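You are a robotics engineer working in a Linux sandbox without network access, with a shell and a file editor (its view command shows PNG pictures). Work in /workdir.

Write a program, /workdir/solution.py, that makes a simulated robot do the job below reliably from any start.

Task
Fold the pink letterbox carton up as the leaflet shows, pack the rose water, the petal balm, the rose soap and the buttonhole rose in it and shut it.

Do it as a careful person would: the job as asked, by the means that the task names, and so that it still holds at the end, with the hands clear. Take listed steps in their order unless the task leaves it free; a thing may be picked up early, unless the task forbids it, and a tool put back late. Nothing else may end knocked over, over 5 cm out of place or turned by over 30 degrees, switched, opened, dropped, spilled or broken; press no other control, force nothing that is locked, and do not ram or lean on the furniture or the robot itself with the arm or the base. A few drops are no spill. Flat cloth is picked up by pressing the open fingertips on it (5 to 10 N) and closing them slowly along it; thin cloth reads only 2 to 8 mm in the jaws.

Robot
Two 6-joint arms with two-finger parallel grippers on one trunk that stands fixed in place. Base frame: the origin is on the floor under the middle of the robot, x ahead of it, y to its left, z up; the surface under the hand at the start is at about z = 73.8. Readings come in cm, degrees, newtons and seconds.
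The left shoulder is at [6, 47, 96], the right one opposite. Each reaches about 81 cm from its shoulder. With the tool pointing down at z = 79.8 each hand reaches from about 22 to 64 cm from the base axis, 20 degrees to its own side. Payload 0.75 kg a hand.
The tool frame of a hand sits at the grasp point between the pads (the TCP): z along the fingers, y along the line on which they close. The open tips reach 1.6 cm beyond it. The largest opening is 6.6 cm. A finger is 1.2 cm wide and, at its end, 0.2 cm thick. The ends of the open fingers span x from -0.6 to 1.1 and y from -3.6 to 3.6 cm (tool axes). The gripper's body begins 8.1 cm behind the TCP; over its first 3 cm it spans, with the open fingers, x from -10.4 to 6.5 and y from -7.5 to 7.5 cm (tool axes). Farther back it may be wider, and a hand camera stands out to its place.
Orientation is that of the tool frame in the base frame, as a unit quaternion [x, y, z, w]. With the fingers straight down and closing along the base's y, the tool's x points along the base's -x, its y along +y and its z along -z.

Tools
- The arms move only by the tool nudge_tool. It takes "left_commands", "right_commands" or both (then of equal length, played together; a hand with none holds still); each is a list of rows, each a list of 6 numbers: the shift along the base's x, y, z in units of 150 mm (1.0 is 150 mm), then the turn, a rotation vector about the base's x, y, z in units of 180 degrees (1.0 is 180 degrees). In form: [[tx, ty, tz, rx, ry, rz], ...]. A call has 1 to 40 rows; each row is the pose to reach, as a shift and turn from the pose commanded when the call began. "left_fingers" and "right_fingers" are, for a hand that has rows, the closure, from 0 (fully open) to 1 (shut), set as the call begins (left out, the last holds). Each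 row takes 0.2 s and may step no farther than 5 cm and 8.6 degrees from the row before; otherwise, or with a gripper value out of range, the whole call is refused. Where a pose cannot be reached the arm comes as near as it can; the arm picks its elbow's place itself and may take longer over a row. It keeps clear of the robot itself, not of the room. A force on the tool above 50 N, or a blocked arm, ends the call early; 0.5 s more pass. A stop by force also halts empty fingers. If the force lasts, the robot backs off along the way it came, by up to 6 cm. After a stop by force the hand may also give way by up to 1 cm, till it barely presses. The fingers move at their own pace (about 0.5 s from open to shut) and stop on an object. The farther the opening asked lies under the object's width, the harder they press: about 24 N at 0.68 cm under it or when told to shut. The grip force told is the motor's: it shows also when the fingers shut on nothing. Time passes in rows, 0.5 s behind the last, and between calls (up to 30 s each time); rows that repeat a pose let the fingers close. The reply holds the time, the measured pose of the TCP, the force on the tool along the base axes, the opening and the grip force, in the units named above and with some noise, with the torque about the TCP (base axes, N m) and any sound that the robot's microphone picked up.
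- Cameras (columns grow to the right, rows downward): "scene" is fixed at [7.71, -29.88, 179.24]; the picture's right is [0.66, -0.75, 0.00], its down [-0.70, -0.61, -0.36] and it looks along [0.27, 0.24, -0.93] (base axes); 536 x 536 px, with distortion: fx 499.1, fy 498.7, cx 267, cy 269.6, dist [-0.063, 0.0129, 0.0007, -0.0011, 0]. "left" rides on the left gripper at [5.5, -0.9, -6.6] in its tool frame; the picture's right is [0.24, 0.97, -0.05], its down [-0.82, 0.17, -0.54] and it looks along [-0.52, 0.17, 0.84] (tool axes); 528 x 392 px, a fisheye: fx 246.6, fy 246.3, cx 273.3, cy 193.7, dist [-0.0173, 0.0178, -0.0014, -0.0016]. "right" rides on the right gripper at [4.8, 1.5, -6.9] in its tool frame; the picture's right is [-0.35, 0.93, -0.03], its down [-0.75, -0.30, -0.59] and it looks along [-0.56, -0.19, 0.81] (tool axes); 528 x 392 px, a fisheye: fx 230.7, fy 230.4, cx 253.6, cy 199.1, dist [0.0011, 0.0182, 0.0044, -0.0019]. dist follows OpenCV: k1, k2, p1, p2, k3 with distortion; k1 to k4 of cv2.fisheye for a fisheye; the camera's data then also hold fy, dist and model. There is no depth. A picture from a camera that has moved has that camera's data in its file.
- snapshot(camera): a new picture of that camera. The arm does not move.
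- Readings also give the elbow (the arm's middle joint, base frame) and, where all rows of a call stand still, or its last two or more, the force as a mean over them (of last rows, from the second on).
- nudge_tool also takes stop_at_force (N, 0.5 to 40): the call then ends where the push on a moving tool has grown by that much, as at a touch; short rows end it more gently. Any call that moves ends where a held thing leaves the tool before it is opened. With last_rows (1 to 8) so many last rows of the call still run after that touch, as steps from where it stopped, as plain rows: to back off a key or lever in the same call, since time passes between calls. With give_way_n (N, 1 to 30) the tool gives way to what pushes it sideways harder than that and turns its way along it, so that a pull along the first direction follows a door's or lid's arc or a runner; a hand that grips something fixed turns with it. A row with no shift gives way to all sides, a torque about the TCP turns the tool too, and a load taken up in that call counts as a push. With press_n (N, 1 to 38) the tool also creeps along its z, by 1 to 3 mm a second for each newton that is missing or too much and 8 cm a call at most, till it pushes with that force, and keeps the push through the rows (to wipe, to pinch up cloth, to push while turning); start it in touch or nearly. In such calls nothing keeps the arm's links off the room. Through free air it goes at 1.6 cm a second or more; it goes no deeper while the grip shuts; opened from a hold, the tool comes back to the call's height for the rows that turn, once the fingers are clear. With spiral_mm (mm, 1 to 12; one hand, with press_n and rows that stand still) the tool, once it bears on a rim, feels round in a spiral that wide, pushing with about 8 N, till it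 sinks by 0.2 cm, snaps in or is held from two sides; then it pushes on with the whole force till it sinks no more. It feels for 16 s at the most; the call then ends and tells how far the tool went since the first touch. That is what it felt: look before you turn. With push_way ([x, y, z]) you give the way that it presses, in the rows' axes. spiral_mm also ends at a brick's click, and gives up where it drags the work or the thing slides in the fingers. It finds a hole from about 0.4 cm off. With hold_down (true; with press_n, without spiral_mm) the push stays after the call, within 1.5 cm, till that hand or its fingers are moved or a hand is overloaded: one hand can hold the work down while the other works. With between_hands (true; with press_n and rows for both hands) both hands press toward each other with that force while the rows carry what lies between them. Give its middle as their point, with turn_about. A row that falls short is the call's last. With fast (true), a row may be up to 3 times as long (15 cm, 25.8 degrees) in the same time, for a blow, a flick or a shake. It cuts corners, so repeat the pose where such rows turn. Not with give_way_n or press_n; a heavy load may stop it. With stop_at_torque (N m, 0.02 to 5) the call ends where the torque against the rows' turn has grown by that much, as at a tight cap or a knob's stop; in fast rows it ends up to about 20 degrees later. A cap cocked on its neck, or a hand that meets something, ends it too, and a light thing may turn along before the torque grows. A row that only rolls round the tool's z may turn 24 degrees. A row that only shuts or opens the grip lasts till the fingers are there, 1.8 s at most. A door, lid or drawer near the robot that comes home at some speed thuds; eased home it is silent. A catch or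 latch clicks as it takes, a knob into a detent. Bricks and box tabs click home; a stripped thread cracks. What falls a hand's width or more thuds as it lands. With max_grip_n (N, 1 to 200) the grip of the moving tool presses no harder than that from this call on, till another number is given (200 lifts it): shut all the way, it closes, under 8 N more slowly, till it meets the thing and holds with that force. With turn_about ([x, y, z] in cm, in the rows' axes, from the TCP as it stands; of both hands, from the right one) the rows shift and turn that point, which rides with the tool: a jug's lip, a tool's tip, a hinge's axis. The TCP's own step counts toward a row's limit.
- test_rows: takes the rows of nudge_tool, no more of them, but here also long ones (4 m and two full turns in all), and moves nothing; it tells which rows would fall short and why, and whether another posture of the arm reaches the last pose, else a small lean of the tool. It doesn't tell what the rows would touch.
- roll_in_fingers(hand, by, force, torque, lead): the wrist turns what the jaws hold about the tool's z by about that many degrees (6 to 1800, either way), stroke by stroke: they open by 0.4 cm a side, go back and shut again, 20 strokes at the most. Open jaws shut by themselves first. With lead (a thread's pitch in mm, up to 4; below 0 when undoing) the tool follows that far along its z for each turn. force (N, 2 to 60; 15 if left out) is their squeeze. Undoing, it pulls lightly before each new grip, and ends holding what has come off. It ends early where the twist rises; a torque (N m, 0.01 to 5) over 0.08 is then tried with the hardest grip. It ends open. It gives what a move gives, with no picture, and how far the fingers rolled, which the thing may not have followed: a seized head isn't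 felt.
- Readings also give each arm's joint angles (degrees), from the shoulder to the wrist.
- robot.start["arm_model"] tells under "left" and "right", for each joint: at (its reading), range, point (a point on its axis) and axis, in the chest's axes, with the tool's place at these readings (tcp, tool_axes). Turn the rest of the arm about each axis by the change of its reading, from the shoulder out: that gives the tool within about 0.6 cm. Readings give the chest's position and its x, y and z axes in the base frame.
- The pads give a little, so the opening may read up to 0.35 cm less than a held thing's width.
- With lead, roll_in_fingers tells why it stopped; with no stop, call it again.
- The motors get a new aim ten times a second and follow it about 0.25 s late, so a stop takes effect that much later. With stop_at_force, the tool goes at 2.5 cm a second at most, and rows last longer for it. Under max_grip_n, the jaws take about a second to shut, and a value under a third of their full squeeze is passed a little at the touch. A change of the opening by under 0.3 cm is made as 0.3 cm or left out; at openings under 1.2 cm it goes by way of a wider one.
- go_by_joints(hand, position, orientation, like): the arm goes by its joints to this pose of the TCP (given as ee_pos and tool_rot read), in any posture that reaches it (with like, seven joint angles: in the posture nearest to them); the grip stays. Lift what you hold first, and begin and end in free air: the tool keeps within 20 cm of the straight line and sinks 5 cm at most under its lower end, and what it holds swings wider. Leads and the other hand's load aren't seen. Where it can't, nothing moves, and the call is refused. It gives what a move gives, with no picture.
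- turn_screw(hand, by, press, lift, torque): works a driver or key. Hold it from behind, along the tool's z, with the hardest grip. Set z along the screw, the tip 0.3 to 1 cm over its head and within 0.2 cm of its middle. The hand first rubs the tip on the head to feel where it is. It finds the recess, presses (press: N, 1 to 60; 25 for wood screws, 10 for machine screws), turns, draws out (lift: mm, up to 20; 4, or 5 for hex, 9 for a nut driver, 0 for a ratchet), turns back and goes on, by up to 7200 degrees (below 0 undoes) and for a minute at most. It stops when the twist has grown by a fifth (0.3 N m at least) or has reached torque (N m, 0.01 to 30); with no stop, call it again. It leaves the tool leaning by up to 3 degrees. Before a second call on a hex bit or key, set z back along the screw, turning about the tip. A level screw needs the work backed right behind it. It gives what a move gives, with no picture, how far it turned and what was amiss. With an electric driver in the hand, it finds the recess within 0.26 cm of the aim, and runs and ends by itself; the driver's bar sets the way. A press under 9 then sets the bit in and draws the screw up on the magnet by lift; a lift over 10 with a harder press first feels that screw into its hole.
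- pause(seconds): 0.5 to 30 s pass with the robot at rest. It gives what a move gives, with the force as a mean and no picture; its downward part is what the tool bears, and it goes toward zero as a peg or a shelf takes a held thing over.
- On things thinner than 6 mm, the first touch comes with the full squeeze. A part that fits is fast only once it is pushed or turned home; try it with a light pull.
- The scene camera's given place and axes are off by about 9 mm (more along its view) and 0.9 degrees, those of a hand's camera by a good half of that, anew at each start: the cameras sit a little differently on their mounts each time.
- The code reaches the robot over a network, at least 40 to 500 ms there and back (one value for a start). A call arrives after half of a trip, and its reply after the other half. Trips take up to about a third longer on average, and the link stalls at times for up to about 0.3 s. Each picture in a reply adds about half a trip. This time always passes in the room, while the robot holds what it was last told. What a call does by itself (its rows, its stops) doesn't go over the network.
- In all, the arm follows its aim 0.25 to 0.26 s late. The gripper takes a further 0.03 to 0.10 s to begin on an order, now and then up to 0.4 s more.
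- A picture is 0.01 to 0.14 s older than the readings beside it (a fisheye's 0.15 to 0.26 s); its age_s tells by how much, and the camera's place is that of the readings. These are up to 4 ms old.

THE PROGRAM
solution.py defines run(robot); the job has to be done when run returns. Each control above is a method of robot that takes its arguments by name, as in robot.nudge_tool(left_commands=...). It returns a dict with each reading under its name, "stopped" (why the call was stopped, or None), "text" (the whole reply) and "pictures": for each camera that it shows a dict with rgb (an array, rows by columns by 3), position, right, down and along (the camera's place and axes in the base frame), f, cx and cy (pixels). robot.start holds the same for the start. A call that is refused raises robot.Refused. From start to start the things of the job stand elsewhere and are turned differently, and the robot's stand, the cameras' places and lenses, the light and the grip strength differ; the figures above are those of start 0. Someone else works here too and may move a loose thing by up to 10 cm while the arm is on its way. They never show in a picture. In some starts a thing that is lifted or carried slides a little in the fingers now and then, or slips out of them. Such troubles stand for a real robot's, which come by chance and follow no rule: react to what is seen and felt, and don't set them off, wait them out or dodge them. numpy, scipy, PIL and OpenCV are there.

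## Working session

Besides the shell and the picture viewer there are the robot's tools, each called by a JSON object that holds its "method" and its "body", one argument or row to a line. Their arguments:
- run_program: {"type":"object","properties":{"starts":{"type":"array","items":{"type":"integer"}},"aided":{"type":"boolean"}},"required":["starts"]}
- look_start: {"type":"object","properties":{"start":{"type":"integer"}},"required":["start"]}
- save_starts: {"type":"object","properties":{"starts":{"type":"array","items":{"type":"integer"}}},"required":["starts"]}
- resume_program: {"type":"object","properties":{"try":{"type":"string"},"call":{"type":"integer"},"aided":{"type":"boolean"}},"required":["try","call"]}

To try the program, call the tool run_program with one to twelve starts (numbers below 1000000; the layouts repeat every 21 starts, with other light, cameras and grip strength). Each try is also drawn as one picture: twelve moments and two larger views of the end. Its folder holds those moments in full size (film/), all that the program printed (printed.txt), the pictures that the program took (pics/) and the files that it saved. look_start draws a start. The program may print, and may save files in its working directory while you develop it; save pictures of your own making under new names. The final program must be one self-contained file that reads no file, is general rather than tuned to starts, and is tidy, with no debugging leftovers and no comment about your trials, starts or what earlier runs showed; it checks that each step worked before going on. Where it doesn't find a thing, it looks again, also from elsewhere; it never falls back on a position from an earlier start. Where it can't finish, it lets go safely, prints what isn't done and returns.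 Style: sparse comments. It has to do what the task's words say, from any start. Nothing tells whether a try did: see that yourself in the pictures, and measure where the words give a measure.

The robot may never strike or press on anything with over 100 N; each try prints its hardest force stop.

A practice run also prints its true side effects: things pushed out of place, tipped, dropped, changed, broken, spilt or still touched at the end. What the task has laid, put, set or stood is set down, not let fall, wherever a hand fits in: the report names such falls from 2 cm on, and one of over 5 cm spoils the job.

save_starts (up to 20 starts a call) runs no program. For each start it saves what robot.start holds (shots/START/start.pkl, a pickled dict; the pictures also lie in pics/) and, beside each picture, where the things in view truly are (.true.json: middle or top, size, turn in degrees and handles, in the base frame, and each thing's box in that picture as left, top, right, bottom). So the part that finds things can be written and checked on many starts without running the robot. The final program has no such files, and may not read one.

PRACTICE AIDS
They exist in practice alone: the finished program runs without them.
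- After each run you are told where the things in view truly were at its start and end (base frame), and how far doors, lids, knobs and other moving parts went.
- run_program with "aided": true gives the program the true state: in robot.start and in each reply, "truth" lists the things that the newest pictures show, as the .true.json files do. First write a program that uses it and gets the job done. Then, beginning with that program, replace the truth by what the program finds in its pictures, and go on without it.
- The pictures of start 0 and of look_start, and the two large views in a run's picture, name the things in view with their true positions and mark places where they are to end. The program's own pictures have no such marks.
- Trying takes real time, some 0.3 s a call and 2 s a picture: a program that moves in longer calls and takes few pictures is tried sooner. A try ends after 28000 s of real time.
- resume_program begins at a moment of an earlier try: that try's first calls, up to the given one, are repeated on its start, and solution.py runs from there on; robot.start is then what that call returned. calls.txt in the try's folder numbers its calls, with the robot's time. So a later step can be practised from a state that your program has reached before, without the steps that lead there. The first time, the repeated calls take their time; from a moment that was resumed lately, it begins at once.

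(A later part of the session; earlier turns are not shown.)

View /workdir/v/a.png

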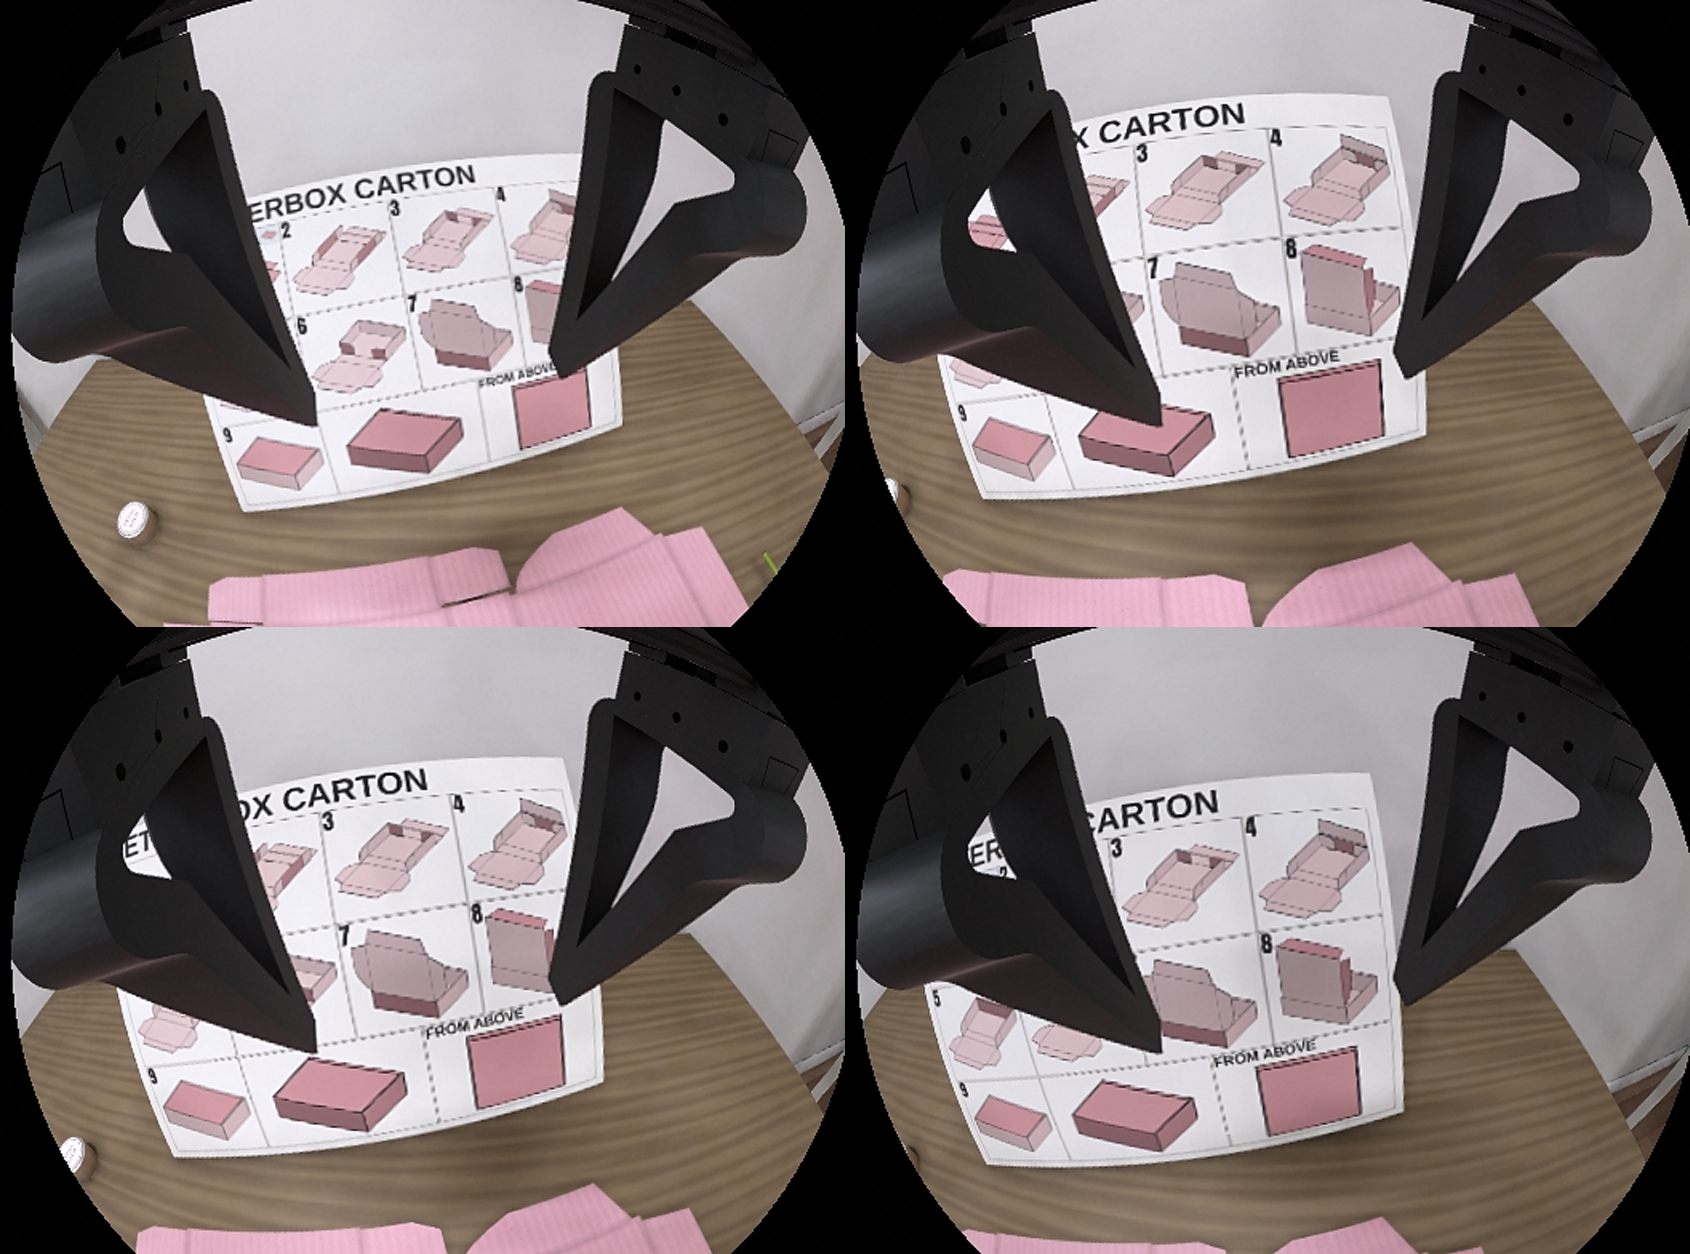

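View /workdir/v/b.png

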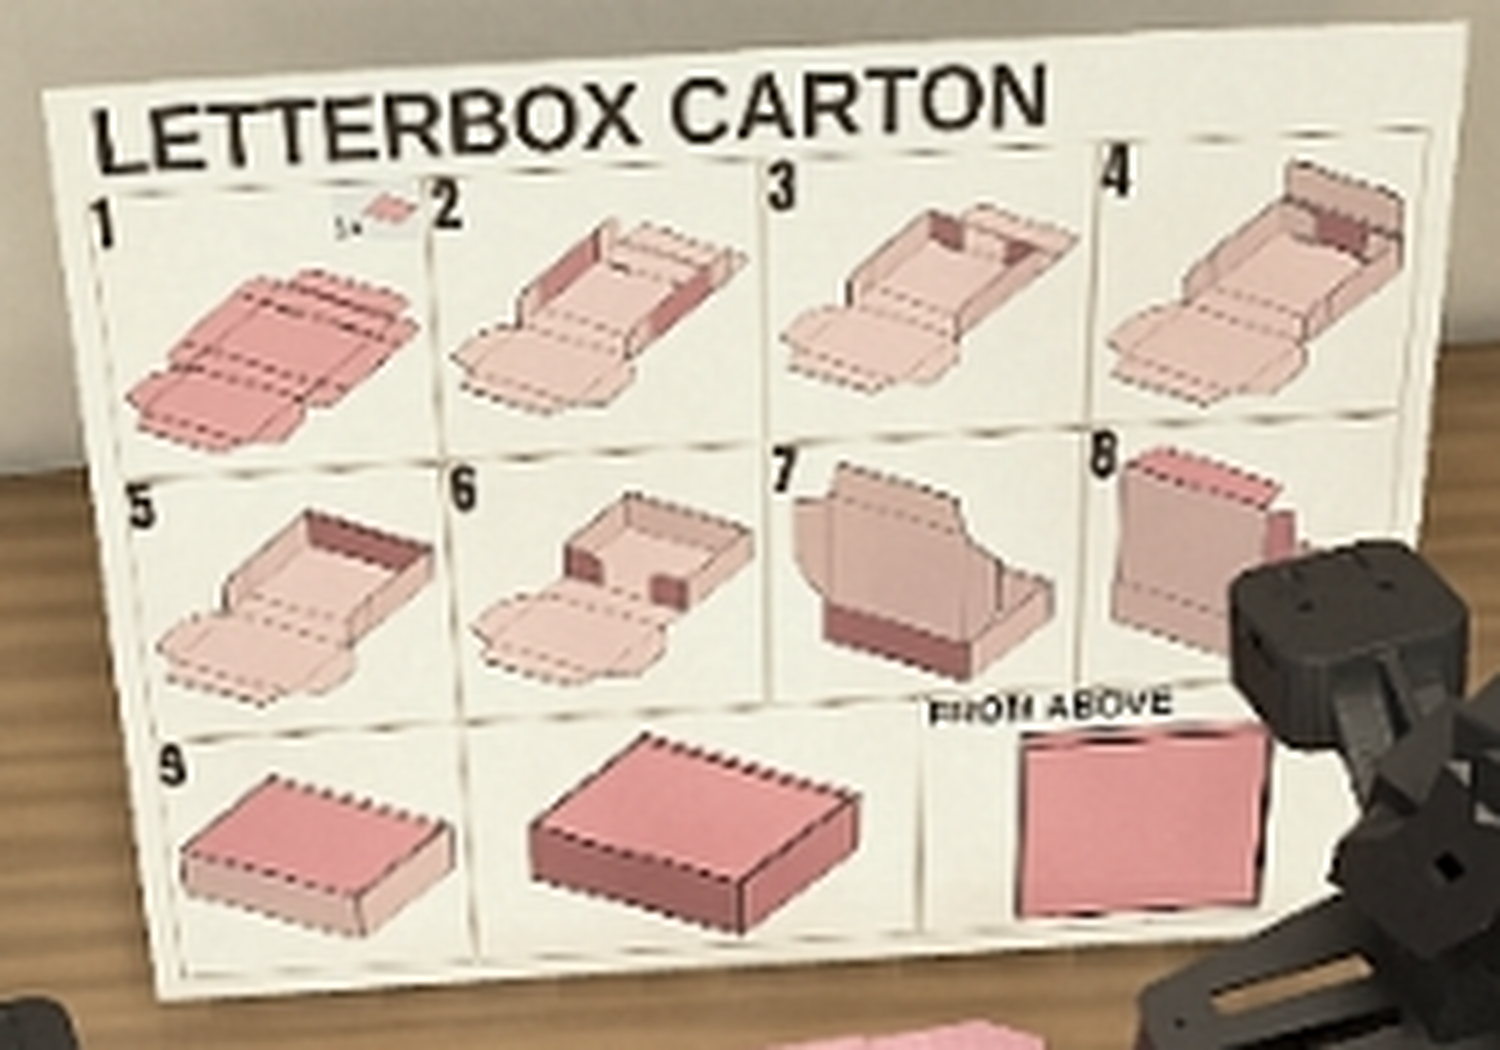

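```bash
cd /workdir
python3 - <<'EOF'
import pickle,numpy as np
from scipy.spatial.transform import Rotation as Rot
np.set_printoptions(precision=3,suppress=True)
for i in [0,5,14]:
  s=pickle.load(open(f'shots/{i}/start.pkl','rb'))
  for h in ['left','right']:
    m=s['arm_model'][h]
    P=np.array(m['point']);A=np.array(m['axis']);t=np.array(m['tcp']);T=np.array(m['tool_axes'])
    for j in range(7):
        if j==2: continue
        R=Rot.from_rotvec(-np.radians(m['at'][j])*A[j]).as_matrix()
        o=P[j].copy()
        P[j+1:]=(P[j+1:]-o)@R.T+o; A[j+1:]=A[j+1:]@R.T; t=R@(t-o)+o; T=T@R.T
    print(h); print(np.c_[P,A]); print(t); print(T)
  break
EOF
python3 -c "
import importlib
for m in ['mujoco','matplotlib','numba','torch','skimage','sklearn']:
    try: importlib.import_module(m); print(m,'yes')
    except Exception as e: print(m,'no')
"; which gcc g++ cc clang
```

```text
left
[[ 6.    47.    -4.81   0.     0.    -1.   ]
 [ 6.    47.     0.     0.     1.     0.   ]
 [ 6.    47.     0.     0.     0.     0.   ]
 [11.957 46.994 29.998  0.     1.     0.   ]
 [11.95  46.996 49.998  0.    -0.    -1.   ]
 [11.956 47.004 59.994  0.     1.    -0.   ]
 [11.95  47.    70.465  0.    -0.    -1.   ]]
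[11.937 47.004 79.966]
[[ 1.    -0.001  0.001]
 [ 0.001  1.    -0.   ]
 [-0.001  0.     1.   ]]
right
[[  6.    -47.     -4.8     0.      0.      1.   ]
 [  6.    -47.     -0.     -0.      1.      0.   ]
 [  6.    -47.     -0.      0.      0.      0.   ]
 [ 11.955 -47.001  29.997  -0.      1.     -0.   ]
 [ 11.953 -47.002  49.995  -0.     -0.      1.   ]
 [ 11.946 -47.003  60.     -0.      1.      0.   ]
 [ 11.954 -47.002  70.481   0.      0.      1.   ]]
[ 11.942 -46.993  79.982]
[[ 1.     0.001  0.001]
 [-0.001  1.     0.   ]
 [-0.001  0.     1.   ]]
mujoco yes
matplotlib no
numba no
torch no
skimage no
sklearn nowhich: no gcc in (/usr/local/sbin:/usr/local/bin:/usr/sbin:/usr/bin:/sbin:/bin)
which: no g++ in (/usr/local/sbin:/usr/local/bin:/usr/sbin:/usr/bin:/sbin:/bin)
which: no cc in (/usr/local/sbin:/usr/local/bin:/usr/sbin:/usr/bin:/sbin:/bin)
which: no clang in (/usr/local/sbin:/usr/local/bin:/usr/sbin:/usr/bin:/sbin:/bin)
```

```bash
cd /workdir && cat > dev/util.py <<'EOF'
import numpy as np, cv2, json, pickle, glob, os
from scipy.spatial.transform import Rotation as Rot
np.set_printoptions(precision=2, suppress=True, linewidth=170)
def loadpic(path):
    d=json.load(open(path[:-4]+'.json'))
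    for k in('position','right','down','along','dist'): d[k]=np.array(d[k],float)
    d['rgb']=cv2.imread(path)[:,:,::-1].copy()
    return d
def proj(pic,P):
    R=np.array([pic['right'],pic['down'],pic['along']])
    c=(P-pic['position'])@R.T
    d=pic['dist']
    if pic['model']=='fisheye':
        r=np.hypot(c[...,0],c[...,1])+1e-9; t=np.arctan2(r,c[...,2]); t2=t*t
        s=t*(1+t2*(d[0]+t2*(d[1]+t2*(d[2]+t2*d[3]))))/r
        x,y=c[...,0]*s,c[...,1]*s
    else:
        a,b=c[...,0]/c[...,2],c[...,1]/c[...,2]; r2=a*a+b*b
        k=1+r2*(d[0]+r2*(d[1]+r2*d[4]))
        x=a*k+2*d[2]*a*b+d[3]*(r2+2*a*a); y=b*k+d[2]*(r2+2*b*b)+2*d[3]*a*b
    return np.stack([pic['f']*x+pic['cx'],pic['fy']*y+pic['cy']],-1)
def truths(i):
    T={}
    for c in ['scene','left','right']:
        for t in json.load(open(f'/workdir/shots/{i}/pics/000_{c}.true.json'))['things']: T[t['name']]=t
    return T
def start(i): return pickle.load(open(f'/workdir/shots/{i}/start.pkl','rb'))
def save(name,rgb): cv2.imwrite('/workdir/v/'+name+'.png',np.ascontiguousarray(rgb[:,:,::-1]))
def grid(ims,n):
    h=max(i.shape[0] for i in ims); w=max(i.shape[1] for i in ims)
    ims=[np.pad(i,((0,h-i.shape[0]),(0,w-i.shape[1]),(0,0))) for i in ims]
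    while len(ims)%n: ims.append(np.zeros_like(ims[0]))
    return np.vstack([np.hstack(ims[k:k+n]) for k in range(0,len(ims),n)])
def lastrun(k=-1): return sorted(glob.glob('/workdir/runs/*'),key=lambda s:int(os.path.basename(s).split('_')[0]))[k]
EOF
python3 - <<'EOF'
import sys; sys.path.insert(0,'/workdir/dev')
from util import *
S=20
xs=np.arange(-18,18,1/S); ys=np.arange(-22,36,1/S)
Y,X=np.meshgrid(ys,xs)
def rect(pic,T):
    c=np.array(T['centre']); y=np.radians(T['yaw'])
    P=np.stack([c[0]+X*np.cos(y)-Y*np.sin(y),c[1]+X*np.sin(y)+Y*np.cos(y),X*0+T['foot_top_z'][1]],-1)
    uv=proj(pic,P).astype(np.float32)
    return cv2.remap(pic['rgb'],uv[...,0],uv[...,1],cv2.INTER_CUBIC)
ref=rect(loadpic('/workdir/runs/003_start14/pics/002_scene.png'),truths(14)['pink letterbox carton'])
g0=ref[...,2].astype(np.float32)
acc=[];
for i in range(21):
    im=rect(start(i)['pictures']['scene'],truths(i)['pink letterbox carton'])
    g=im[...,2].astype(np.float32)
    f=im.astype(float); dark=(f.max(2)<105)&((f.max(2)-f.min(2))<22)
    dark=cv2.dilate(cv2.morphologyEx(dark.astype(np.uint8),cv2.MORPH_OPEN,np.ones((9,9))),np.ones((25,25)))
    W=np.eye(3,dtype=np.float32)
    try:
        w=np.eye(2,3,dtype=np.float32)
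        cc,w=cv2.findTransformECC(cv2.GaussianBlur(g0,(0,0),12),cv2.GaussianBlur(g,(0,0),12),w,cv2.MOTION_EUCLIDEAN,(3,50,1e-5),1-cv2.dilate(dark,np.ones((25,25))),1)
        W[:2]=w
        cc,W=cv2.findTransformECC(g0,g,W,cv2.MOTION_HOMOGRAPHY,(3,50,1e-5),1-dark,5)
    except Exception as e: print(i,'fail'); continue
    print(i,round(cc,3),w[:,2]/S)
    if cc<0.88: continue
    a=cv2.warpPerspective(g,W,g.shape[::-1],flags=cv2.INTER_LINEAR|cv2.WARP_INVERSE_MAP)
    m=cv2.warpPerspective(1-dark,W,g.shape[::-1],flags=cv2.INTER_NEAREST|cv2.WARP_INVERSE_MAP)
    k=np.polyfit(a[m>0],g0[m>0],1)
    a=np.polyval(k,a); a[m==0]=np.nan; acc.append(a)
A=np.nanmedian(acc,0).astype(np.float32)
A=A+1.5*(A-cv2.GaussianBlur(A,(0,0),4))
A=np.clip((A-30)*1.5,0,255).astype(np.uint8)
save('a',cv2.resize(np.dstack([A]*3),None,fx=1.4,fy=1.4))
EOF
```

```text
0 0.913 [-2.57  0.88]
1 0.863 [-1.84  2.68]
2 0.939 [-1.09  2.64]
3 0.885 [ 2.46 -2.95]
4 0.785 [-1.78  2.29]
5 0.961 [-2.16  0.87]
6 0.795 [ 0.32 -2.89]
7 0.905 [-2.15  2.56]
8 0.852 [-2.95 -0.27]
9 0.906 [-0.95  2.3 ]
10 0.951 [-2.25  1.54]
11 0.97 [-0.74  2.32]
12 0.884 [-1.51  0.73]
13 0.958 [-0.47 -0.16]
14 0.954 [ 0.2 -0.1]
15 0.849 [-0.67  1.78]
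16 0.913 [-1.13  3.05]
17 0.873 [-0.72 -0.85]
18 0.903 [1.9  1.15]
19 0.83 [ 1.2  -1.05]
20 0.869 [-1.63  0.04]
```

View /workdir/v/a.png

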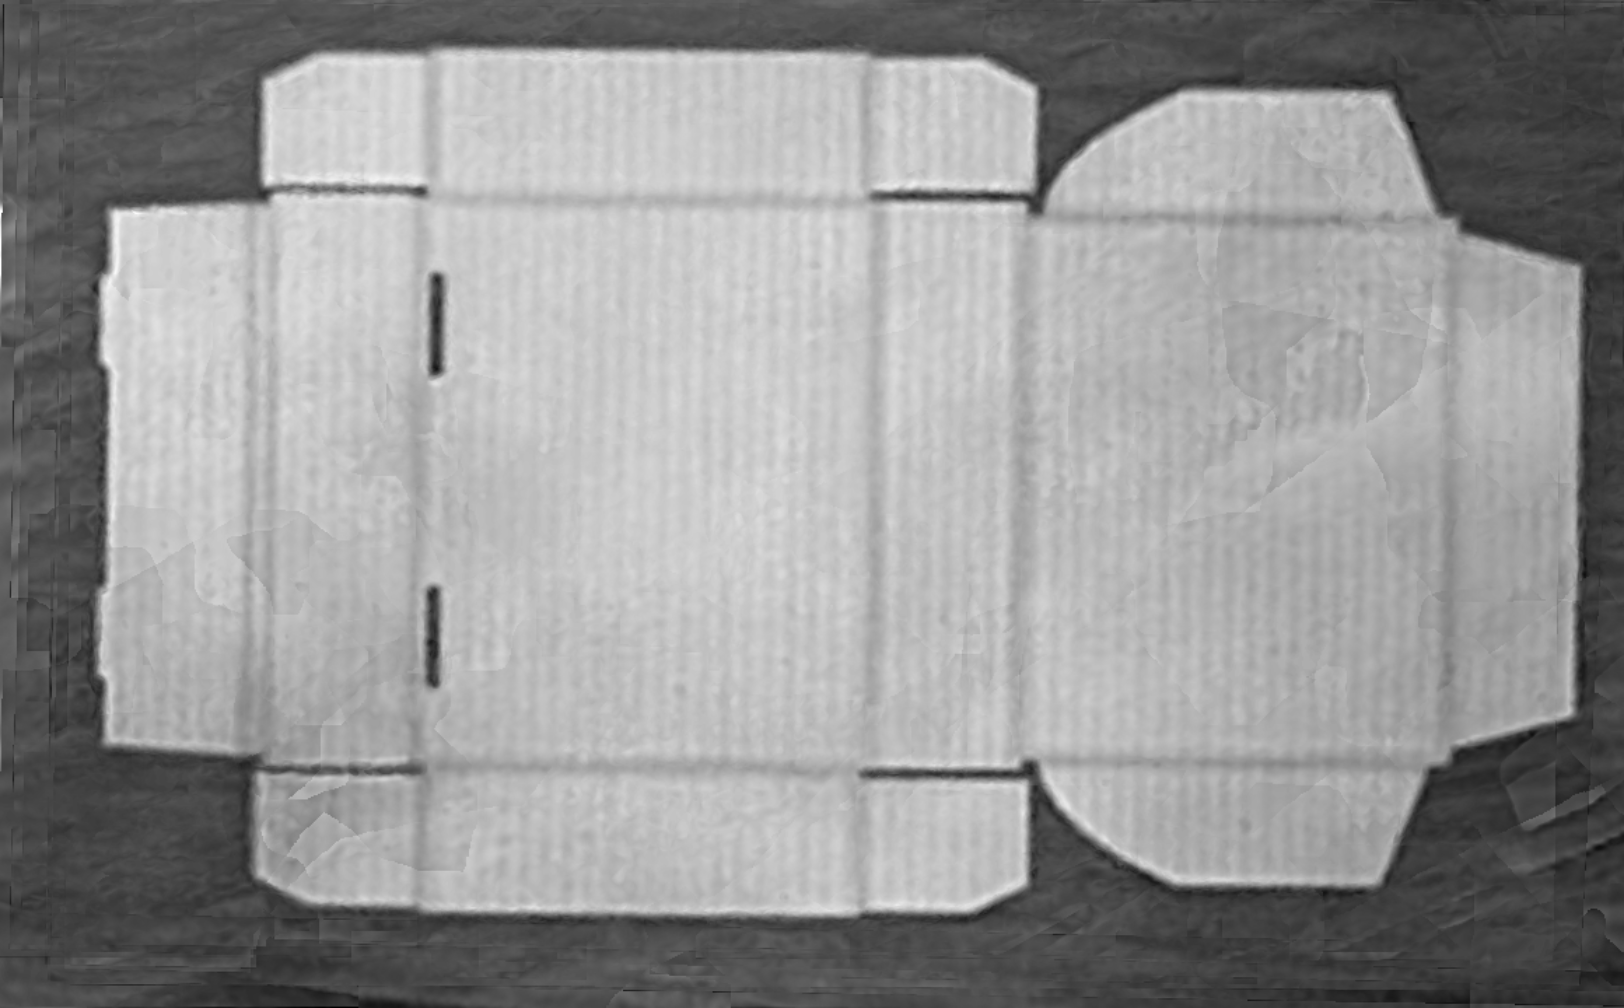

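```bash
cd /workdir && cat > dev/base1.py <<'EOF'
import numpy as np, cv2, time, pickle
from scipy.spatial.transform import Rotation as Rot
np.set_printoptions(precision=2, suppress=True, linewidth=160)
HANDS=('left','right'); SIDE={'left':1,'right':-1}
UP=np.array([0,0,1.])
def vec(*a): return np.array(a,float)
def unit(v):
    v=np.asarray(v,float); return v/np.linalg.norm(v)
def frame(z,x):
    z=unit(z); x=np.asarray(x,float); x=unit(x-z*(x@z)); return np.column_stack([x,np.cross(z,x),z])
def frame_y(z,y):
    z=unit(z); y=np.asarray(y,float); y=unit(y-z*(y@z)); return np.column_stack([np.cross(y,z),y,z])
def rot(axis,deg): return Rot.from_rotvec(unit(axis)*np.radians(deg)).as_matrix()
def lean(d,deg):
    d=unit([d[0],d[1],0]); a=np.radians(deg); return d*np.sin(a)-UP*np.cos(a)
DOWN=frame([0,0,-1],[-1,0,0])
def shoulder(h): return vec(6,47*SIDE[h],96)
def reach(h,p,R): return np.linalg.norm(np.asarray(p)-19.97*R[:,2]-shoulder(h))
def ik(h,p,R):
    w=np.asarray(p)-19.97*R[:,2]-shoulder(h)
    a,b,d=30.585,30.0,min(np.linalg.norm(w),60.58)
    az=np.arctan2(w[1],w[0]); off=np.arctan2(5.955,30)
    q2=np.arctan2(np.hypot(w[0],w[1]),w[2])-np.arccos((a*a+d*d-b*b)/(2*a*d))-off
    q3=np.pi-np.arccos((a*a+b*b-d*d)/(2*a*b))+off
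    M=Rot.from_euler('ZY',[az,q2+q3]).as_matrix().T@R
    return np.degrees([az,q2,q3,*Rot.from_matrix(M).as_euler('ZYZ')])
class Bot:
    def __init__(s,robot):
        s.r=robot; s.last=robot.start; s.T={}; s.note(s.last)
        s.cmd={h:s.pose(h) for h in HANDS}; s.log=[]
    def note(s,r):
        for t in r.get('truth',[]): s.T[t['name'].replace('pink letterbox carton','').strip() or 'carton']=t
    def pose(s,h):
        return np.array(s.last[h+'_ee_pos'],float),Rot.from_quat(s.last[h+'_tool_rot']).as_matrix()
    def snap(s,c):
        r=s.r.snapshot(camera=c); s.note(r); return r['pictures'][c]
    def move(s,step=3.0,deg=7.0,hold=0,**kw):
        tg={h:kw.pop(h) for h in HANDS if h in kw}
        tg={h:(t if isinstance(t,list) else [t]) for h,t in tg.items()}
        seq={h:[] for h in tg}; cur=dict(s.cmd)
        for k in range(max(len(t) for t in tg.values())):
            n=1; D={}
            for h,t in tg.items():
                p,R=t[min(k,len(t)-1)]; p0,R0=cur[h]
                D[h]=(np.asarray(p,float)-p0,Rot.from_matrix(R@R0.T).as_rotvec())
                n=max(n,int(np.ceil(np.linalg.norm(D[h][0])/step)),int(np.ceil(np.degrees(np.linalg.norm(D[h][1]))/deg)))
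            for h in tg:
                p0,R0=cur[h]
                seq[h]+=[(p0+D[h][0]*(i+1)/n,Rot.from_rotvec(D[h][1]*(i+1)/n).as_matrix()@R0) for i in range(n)]
                cur[h]=seq[h][-1]
        for h in tg:
            seq[h]+=[seq[h][-1]]*hold; N=len(seq[h])
            m=max(reach(h,*q) for q in seq[h])
            if m>59.6: print('REACH',h,round(m,1))
        for a in range(0,N,40):
            for h in tg:
                p0,R0=s.cmd[h]
                kw[h+'_commands']=[[float(x) for x in np.r_[(p-p0)/15,Rot.from_matrix(R@R0.T).as_rotvec()/np.pi]] for p,R in seq[h][a:a+40]]
            s.last=s.r.nudge_tool(**kw); s.note(s.last)
            for h in tg: s.cmd[h]=seq[h][a:a+40][-1]
            extra=[k for k in s.last if not k.startswith(('left','right','chest')) and k not in('stopped','text','time_s','truth','pictures')]
            if extra: print('  !!',{k:s.last[k] for k in extra})
            if s.last['stopped']:
                print('  STOP',s.last['stopped'])
                for h in tg: s.cmd[h]=s.pose(h)
                break
        return s.last
    def st(s,h):
        p,R=s.pose(h); pc,Rc=s.cmd[h]
        return f"{h[0]} p{p} e{p-pc} r{np.degrees(Rot.from_matrix(R@Rc.T).as_rotvec()).round(1)} F{s.last[h+'_ft_force']}"
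EOF
cat dev/base1.py > solution.py; cat >> solution.py <<'EOF'
def run(robot):
    b=Bot(robot); rng=np.random.default_rng(1)
    park={h:(vec(35,45*SIDE[h],105),DOWN) for h in HANDS}
    b.move(**park)
    sc=b.snap('scene'); c=np.array(b.T['carton']['centre']); data=[]
    for h in HANDS:
        n=0
        while n<22:
            p=c+vec(rng.uniform(-14,9),rng.uniform(-14,12),rng.uniform(5,16))
            out=unit((p-shoulder(h))*[1,1,0])
            z=unit(-UP+vec(*rng.uniform(-.5,.5,2),0)+0.2*out)
            R=frame(z,rot(UP,rng.uniform(-85,85))@-out)
            if reach(h,p,R)>58.5 or (p-20*z)[0]<24 or (p-20*z)[0]>54: continue
            p0,R0=b.cmd[h]
            if max(reach(h,p0+(p-p0)*t,Rot.from_rotvec(Rot.from_matrix(R@R0.T).as_rotvec()*t).as_matrix()@R0) for t in np.linspace(0,1,9))>59.3: continue
            n+=1
            b.move(**{h:(p,R),h+'_fingers':1.0 if n%4==0 else 0.0},hold=2)
            pic=b.snap(h); print(b.st(h), ik(h,*b.pose(h)).round(1) if n<3 else '',b.last[h+'_joint angles'] if n<3 else '')
            data.append(dict(h=h,cmd=b.cmd[h],pose=b.pose(h),pic=pic,rep={k:v for k,v in b.last.items() if k!='truth'}))
        b.move(**{h:park[h]})
    pickle.dump(dict(data=data,scene=sc,T=b.T),open('cal.pkl','wb'))
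EOF
```

```text
(no output)
```

{"method": "run_program", "body": {
  "starts": [14],
  "aided": true
}}

```text
start 14: the program ran to its end; ended at 151 s after 92 calls; force stops 0; side effects: none; picture: runs/004_start14/film.png
truly, at the start (base frame, cm): pink letterbox carton middle [42.5, 0.4, 74.3], turned -178.0 degrees; rose water middle [43.6, 39.8, 75.5], turned 146.0 degrees; pink letterbox carton inside top [42.5, 0.3, 74.5], turned -178.0 degrees; petal balm middle [62.7, 25.8, 75.4], turned -16.0 degrees; rose soap middle [39.6, -45.1, 75.3], turned 66.0 degrees; buttonhole rose middle [39.2, -37.1, 76.2], turned 78.0 degrees; pink letterbox carton right front ear middle [29.3, 10.7, 74.3], turned to -0.0 degrees (shut 90.0, open 0.0); pink letterbox carton front wall middle [42.1, 11.2, 74.3], turned to -0.0 degrees (shut 90.0, open 0.0); pink letterbox carton wall top middle [42.0, 14.2, 74.3], turned to -0.0 degrees (shut 90.0, open 0.0); pink letterbox carton right side middle [29.7, 0.0, 74.3], turned to 0.0 degrees (shut 90.0, open 0.0); pink letterbox carton inner wall middle [41.9, 17.2, 74.3], turned to -0.0 degrees (shut 90.0, open 0.0); pink letterbox carton right back ear middle [30.1, -10.8, 74.3], turned to 0.0 degrees (shut 90.0, open 0.0); pink letterbox carton right lid wing middle [31.5, -21.4, 74.3], turned to 0.0 degrees (shut 90.0, open 0.0); pink letterbox carton back wall middle [42.9, -10.4, 74.3], turned to -0.0 degrees (shut 90.0, open 0.0); pink letterbox carton lid middle [43.2, -20.7, 74.3], turned to 0.0 degrees (shut 90.0, open 0.0); pink letterbox carton left front ear middle [54.9, 11.6, 74.3], turned to -0.0 degrees (shut 90.0, open 0.0)
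truly, at the end (base frame, cm): pink letterbox carton middle [42.5, 0.4, 74.3], turned -178.0 degrees; rose water middle [43.6, 39.8, 75.5], turned 146.0 degrees; pink letterbox carton inside top [42.5, 0.3, 74.5], turned -178.0 degrees; petal balm middle [62.7, 25.8, 75.4], turned -16.0 degrees; rose soap middle [39.6, -45.1, 75.3], turned 66.0 degrees; buttonhole rose middle [39.2, -37.1, 76.2], turned 78.0 degrees; pink letterbox carton lid flap middle [43.6, -30.5, 74.3], turned to 0.0 degrees (shut 90.0, open 0.0); pink letterbox carton right lid wing middle [31.5, -21.4, 74.3], turned to 0.0 degrees (shut 90.0, open 0.0); pink letterbox carton lid middle [43.2, -20.7, 74.3], turned to 0.0 degrees (shut 90.0, open 0.0); pink letterbox carton inner wall middle [41.9, 17.2, 74.3], turned to -0.0 degrees (shut 90.0, open 0.0); pink letterbox carton left lid wing middle [55.0, -20.6, 74.3], turned to 0.0 degrees (shut 90.0, open 0.0); pink letterbox carton wall top middle [42.0, 14.2, 74.3], turned to -0.0 degrees (shut 90.0, open 0.0)
truly, parts that move: pink letterbox carton right front ear turns from 90 (shut) to 0 (open) degrees: -0 at the start, -0 to -0 on the way, -0 at the end; pink letterbox carton front wall turns from 90 (shut) to 0 (open) degrees: -0 at the start, -0 to -0 on the way, -0 at the end; pink letterbox carton wall top turns from 90 (shut) to 0 (open) degrees: -0 at the start, -0 to -0 on the way, -0 at the end; pink letterbox carton right side turns from 90 (shut) to 0 (open) degrees: 0 at the start, 0 to 0 on the way, 0 at the end; pink letterbox carton inner wall turns from 90 (shut) to 0 (open) degrees: -0 at the start, -0 to -0 on the way, -0 at the end; pink letterbox carton right back ear turns from 90 (shut) to 0 (open) degrees: 0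 at the start, 0 to 0 on the way, 0 at the end; pink letterbox carton right lid wing turns from 90 (shut) to 0 (open) degrees: 0 at the start, 0 to 0 on the way, 0 at the end; pink letterbox carton back wall turns from 90 (shut) to 0 (open) degrees: -0 at the start, -0 to -0 on the way, -0 at the end
 -1.4]  
l p[45.22 -1.7  81.79] e[-0.49  0.39  0.19] r[ 0.6  1.8 -0.9] F[-6.4, 6.5, 2.2]  
l p[36.28  6.74 78.38] e[-0.56  0.56 -1.21] r[ 0.7  2.  -0.5] F[5.4, -6.5, -5.4]  
l p[29.13 -8.2  86.91] e[-0.15  0.54  0.19] r[-0.2 -0.5  0.3] F[-4.1, 10.4, 0.5]  
l p[31.52  0.4  79.48] e[-0.53  0.73 -1.4 ] r[ 2.8  2.5 -0.3] F[4.4, -9.8, -3.4]  
l p[29.39 -8.55 81.65] e[-0.17  0.5   0.24] r[ 0.1 -0.4 -0.2] F[-5.3, 12.9, 0.2]  
l p[30.73 -3.49 78.66] e[-0.49  0.74 -1.67] r[ 2.4  2.5 -0.5] F[4.4, -9.6, -5.3]  
r p[ 34.63 -11.69  87.59] e[-0.5  -0.63  0.14] r[-0.4 -0.  -0.4] F[-4.4, -7.3, 0.9] [ 52.5  15.6 108.9  -6.2  35.4  86.7] [52.6, 15.6, 0.0, 108.9, -6.3, 35.4, 86.6]
r p[33.2  -3.43 84.49] e[-0.28 -0.61  0.09] r[ 0.  -0.4  0.2] F[-4.1, -10.1, 1.2] [ 67.3  33.8  86.8 -31.2  53.5 110.2] [67.3, 33.7, 0.0, 86.9, -31.2, 53.5, 110.0]
r p[ 47.23 -12.13  80.29] e[-0.27 -0.14 -0.03] r[0.1 0.  0.1] F[1.9, 4.2, 0.8]  
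r p[42.82  1.84 79.49] e[-0.21 -0.59 -0.16] r[-0.6  1.7  0.2] F[-6.9, -9.8, 1.3]  
r p[34.52 -0.14 83.06] e[-0.35 -0.85 -2.37] r[-2.3  2.1  0.1] F[2.7, 5.5, -3.4]  
r p[42.25 -7.47 82.  ] e[-0.52 -0.37 -1.69] r[-1.3  2.3  0.6] F[5.9, 8.2, -4.0]  
r p[ 29.53 -12.57  80.84] e[-0.47 -0.33 -0.79] r[-1.1  0.5 -0.4] F[5.3, 5.3, -4.8]  
r p[ 36.68 -12.44  86.5 ] e[-0.23 -0.36  0.16] r[-0.1 -0.5 -0.3] F[-9.4, -10.7, 0.4]  
r p[ 45.18 -10.55  86.37] e[-0.48 -0.25 -1.8 ] r[-0.8  2.4  0.2] F[7.3, 10.9, -0.9]  
r p[32.81 -7.72 83.38] e[-0.22 -0.45 -1.35] r[-0.9  1.7 -0.1] F[5.4, 8.1, -2.9]  
r p[33.23  6.2  82.2 ] e[-0.17 -0.44 -0.16] r[0.4 0.5 0.4] F[-3.4, -9.0, 2.0]  
r p[31.98 -1.62 81.69] e[-0.53 -0.64 -1.75] r[-2.   0.   0.4] F[1.5, 3.3, -3.7]  
r p[ 46.95 -12.65  86.57] e[-0.71 -0.39 -1.83] r[-1.   2.6  0.7] F[-3.2, -0.7, -5.2]  
r p[31.92 -2.75 84.18] e[-0.27 -0.64  0.05] r[0.1 1.3 0.2] F[-3.5, -9.5, 0.8]  
r p[32.88 -4.81 85.32] e[-0.31 -0.4   0.04] r[-0.9  1.5 -0.4] F[-7.4, -11.0, -0.1]  
r p[43.88  7.63 82.81] e[-0.52 -0.43 -0.42] r[-1.4  2.1  0.4] F[-7.6, -11.3, 1.9]  
r p[32.66 -1.67 81.65] e[-0.38 -0.48 -1.89] r[-1.8  0.2  0.4] F[5.5, 11.7, -2.9]  
r p[39.    2.61 83.35] e[-0.46 -0.42 -0.17] r[-0.2  0.4  0.2] F[-5.9, -10.1, 2.0]  
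r p[46.77 -1.73 82.12] e[-0.45 -0.26 -0.19] r[-0.9  1.6  0.7] F[-11.2, -9.1, 1.3]  
r p[37.55 -4.83 88.24] e[-0.18 -0.36 -1.78] r[-1.5  0.5 -0. ] F[9.6, 9.1, -1.4]  
r p[30.45 -8.37 89.25] e[-0.16 -0.23 -0.96] r[-1.4  0.7 -0.4] F[4.9, 7.8, -3.2]  
r p[43.88 -2.56 83.82] e[-0.29 -0.4  -0.06] r[ 0.4  1.3 -0.2] F[-8.3, -12.7, 0.0]
```

```bash
cd /workdir && python3 - <<'EOF'
import sys; sys.path.insert(0,'/workdir/dev')
from util import *
from base1 import *
D=pickle.load(open('runs/004_start14/cal.pkl','rb'))
prev=None
for d in D['data']:
    h=d['h']; qc=ik(h,*d['cmd']); qm=ik(h,*d['pose'])
    if prev is not None: print(h[0],'q',qc.round(0),'dq',(qc-prev).round(0),'err',(qm-qc).round(1))
    prev=qc
EOF
```

```text
l q [-47.  28. 102. -32.  30.  47.] dq [  4.   0.  -8. -84.  15.  81.] err [ 0.5 -1.   0.8 -1.6  1.4  1.3]
l q [-36.  52.  50. -25.  68. -62.] dq [  11.   24.  -53.    8.   37. -109.] err [-0.2 -1.8  3.1  0.4 -1.6 -0.2]
l q [-57.  48.  59. -17.  83. -49.] dq [-21.  -5.   9.   8.  15.  13.] err [ 0.2  0.4  2.4 -0.1 -1.5 -0.2]
l q [-58.  16. 115.  14.  18. -70.] dq [ -1. -32.  56.  31. -64. -21.] err [ 0.2  0.6  0.6  0.1  0.  -0.1]
l q [-63.  21. 106.  36.  21. -27.] dq [-4.  5. -9. 22.  3. 42.] err [ 0.6 -1.4  1.  -4.  -0.2  4.2]
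l q [-67.  34.  86.  20.  53.  -5.] dq [ -4.  13. -20. -16.  32.  23.] err [ 0.6 -1.5  1.4 -1.6 -0.2  1.8]
l q [-44.  35.  76.  -9.  62.  29.] dq [ 23.   1. -11. -29.   9.  34.] err [ 0.3 -0.9  0.9 -1.2  0.7  1.1]
l q [-61.  51.  58. -17.  58.  -3.] dq [-17.  16. -18.  -8.  -4. -31.] err [ 0.4 -1.3  2.2 -1.2 -0.1  1.2]
l q [-47.  45.  58.  17.  61. -84.] dq [ 14.  -6.   1.  34.   3. -81.] err [-0.3 -1.2  2.1  0.5 -1.1 -0.3]
l q [-47.  49.  66. -16.  44.  79.] dq [ -1.   4.   8. -33. -17. 163.] err [ 0.6 -0.4  0.1 -1.   2.2  0.7]
l q [-55.  33.  91.  21.  40.  40.] dq [ -7. -16.  24.  38.  -4. -39.] err [ 0.6  1.6 -0.7 -3.1  1.5  3.2]
l q [-48.  53.  58.   1.  34. -46.] dq [  6.  19. -33. -20.  -6. -86.] err [ 0.1 -1.5  2.8 -0.9 -1.1  1. ]
l q [ -67.   40.   82.   25.   37. -106.] dq [-19. -13.  25.  24.   3. -60.] err [-0.1  1.1  1.4  1.6 -0.8 -1.3]
l q [-45.  44.  65. -14.  65. -64.] dq [ 22.   4. -18. -39.  27.  42.] err [-0.3 -1.5  2.2  0.4 -1.1 -0.3]
l q [-52.  23.  93.  -2.  63.  22.] dq [ -7. -20.  29.  12.  -2.  86.] err [ 0.8  1.1 -0.2 -1.6  1.2  1. ]
l q [-51.  44.  79.   2.  17.  39.] dq [  0.  21. -15.   4. -46.  17.] err [ 0.4 -0.9  0.6 -5.1  1.8  5.2]
l q [-50.  35.  92. -12.  38.  14.] dq [  1.  -9.  13. -14.  21. -24.] err [ 0.4  1.1  0.6 -1.9  0.4  2.1]
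l q [-66.  38.  75.  -6.  39. -72.] dq [-16.   3. -18.   6.   1. -87.] err [-0.1 -1.4  2.3  0.7 -1.3 -0.6]
l q [-63.  34.  95.  12.  25.  53.] dq [  3.  -4.  20.  18. -14. 125.] err [ 0.3  1.4 -0.5 -3.4  2.6  3.4]
l q [-68.  52.  56.   1.  58. -79.] dq [  -4.   18.  -39.  -11.   32. -132.] err [-0.1 -1.5  2.5  0.5 -1.  -0.1]
l q [-63.  40.  84.  -2.  32.  45.] dq [  4. -12.  28.  -3. -26. 124.] err [ 0.4  1.7 -0.4 -2.4  2.1  2.4]
r q [ 52.  17. 107.  -5.  35.  86.] dq [116. -23.  24.  -4.   4.  41.] err [ 0.2 -1.3  1.6 -0.7  0.1  1.1]
r q [ 67.  35.  85. -30.  54. 109.] dq [ 15.  18. -23. -25.  19.  24.] err [ 0.1 -1.3  2.3 -0.9 -1.   0.9]
r q [ 42.  34. 102. -33.  11.  65.] dq [-25.  -2.  17.  -3. -43. -44.] err [ 0.  -0.4  0.8 -0.9 -0.5  1. ]
r q [ 55.  46.  75. -10.  27. -64.] dq [  12.   13.  -26.   24.   16. -129.] err [-0.6 -0.4  0.5  3.   1.2 -2.9]
r q [ 60.  42.  66.  -3.  65. -11.] dq [  5.  -4. -10.   7.  38.  52.] err [-0.4  2.   0.7  0.8  0.3 -0.7]
r q [ 52.  31.  97. -33.  25.  12.] dq [ -7. -11.  31. -31. -39.  24.] err [-0.3  1.5  0.1  3.4 -0.  -3.6]
r q [ 41.  24. 116.  55.  41.  22.] dq [-12.  -7.  19.  88.  16.   9.] err [ 0.4  0.5  0.9 -0.  -0.9  0.5]
r q [47. 45. 60.  2. 97. 72.] dq [  7.  21. -56. -52.  56.  50.] err [ 0.  -1.3  2.1 -0.3 -1.1  0.3]
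r q [ 52.  37.  74. -29.  64.  -1.] dq [  5.  -9.  14. -32. -33. -73.] err [-0.2  1.5  0.4  1.6 -0.2 -1. ]
r q [57. 27. 95. -3. 47. -5.] dq [  4. -10.  21.  27. -17.  -4.] err [-0.5  1.4  0.4  1.3 -0.1 -1.2]
r q [ 70.  47.  66. -28.  50.  54.] dq [ 13.  21. -29. -25.   3.  59.] err [-0.2 -1.1  2.3  0.4 -1.6 -0.1]
r q [63. 35. 85. -9. 47. 88.] dq [ -7. -13.  18.  19.  -3.  34.] err [ 0.5  1.2  1.3 -1.4 -0.7  1. ]
r q [ 37.  24.  99.  19.  23. -50.] dq [ -25.  -11.   15.   28.  -24. -138.] err [-0.3  1.4  0.7  2.4  0.9 -2.5]
r q [ 64.  35.  82. -13.  55. -20.] dq [ 27.  11. -17. -32.  32.  30.] err [-0.6 -1.1  1.6  1.6 -0.3 -1.4]
r q [ 60.  44.  64.  -8.  82. -75.] dq [ -3.   8. -18.   5.  27. -55.] err [-0.3  0.1 -0.2  0.9  1.6 -0.3]
r q [ 58.  53.  57. -18.  37. -66.] dq [ -2.   9.  -7. -10. -46.   9.] err [-0.2 -0.1  0.   2.8  2.  -2.5]
r q [ 64.  43.  69. -14.  68.  78.] dq [  6. -10.  12.   4.  31. 144.] err [ 0.4  1.6  1.  -0.8 -0.8  0.5]
r q [ 65.  48.  64. -32.  55.  56.] dq [  0.   5.  -5. -18. -13. -22.] err [ 0.1 -1.   2.1  0.1 -0.7  0.3]
r q [  40.   52.   59.   32.   56. -105.] dq [ -25.    4.   -5.   64.    1. -161.] err [-0.1  0.4 -0.6 -0.1  2.2  0.3]
r q [46. 37. 68. 20. 73. 65.] dq [  7. -15.   9. -12.  17. 170.] err [ 0.1  1.2  1.1 -0.6 -1.   0. ]
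r q [ 58.  10. 116.   1.  22.  78.] dq [ 11. -27.  48. -19. -51.  13.] err [ 0.2  1.1  0.1 -1.3  0.4  1.7]
r q [ 55.  50.  56. -18.  66.   8.] dq [ -2.  40. -60. -19.  44. -70.] err [-0.4 -0.9  1.6  1.3 -0.4 -0.5]
```

```bash
cd /workdir && python3 - <<'EOF'
import sys; sys.path.insert(0,'/workdir/dev')
from util import *
D=pickle.load(open('runs/004_start14/cal.pkl','rb'))
save('a',grid([D['data'][i]['pic']['rgb'] for i in [0,3,7,11,17,21,25,29,37]],3))
EOF
```

```text
(no output)
```

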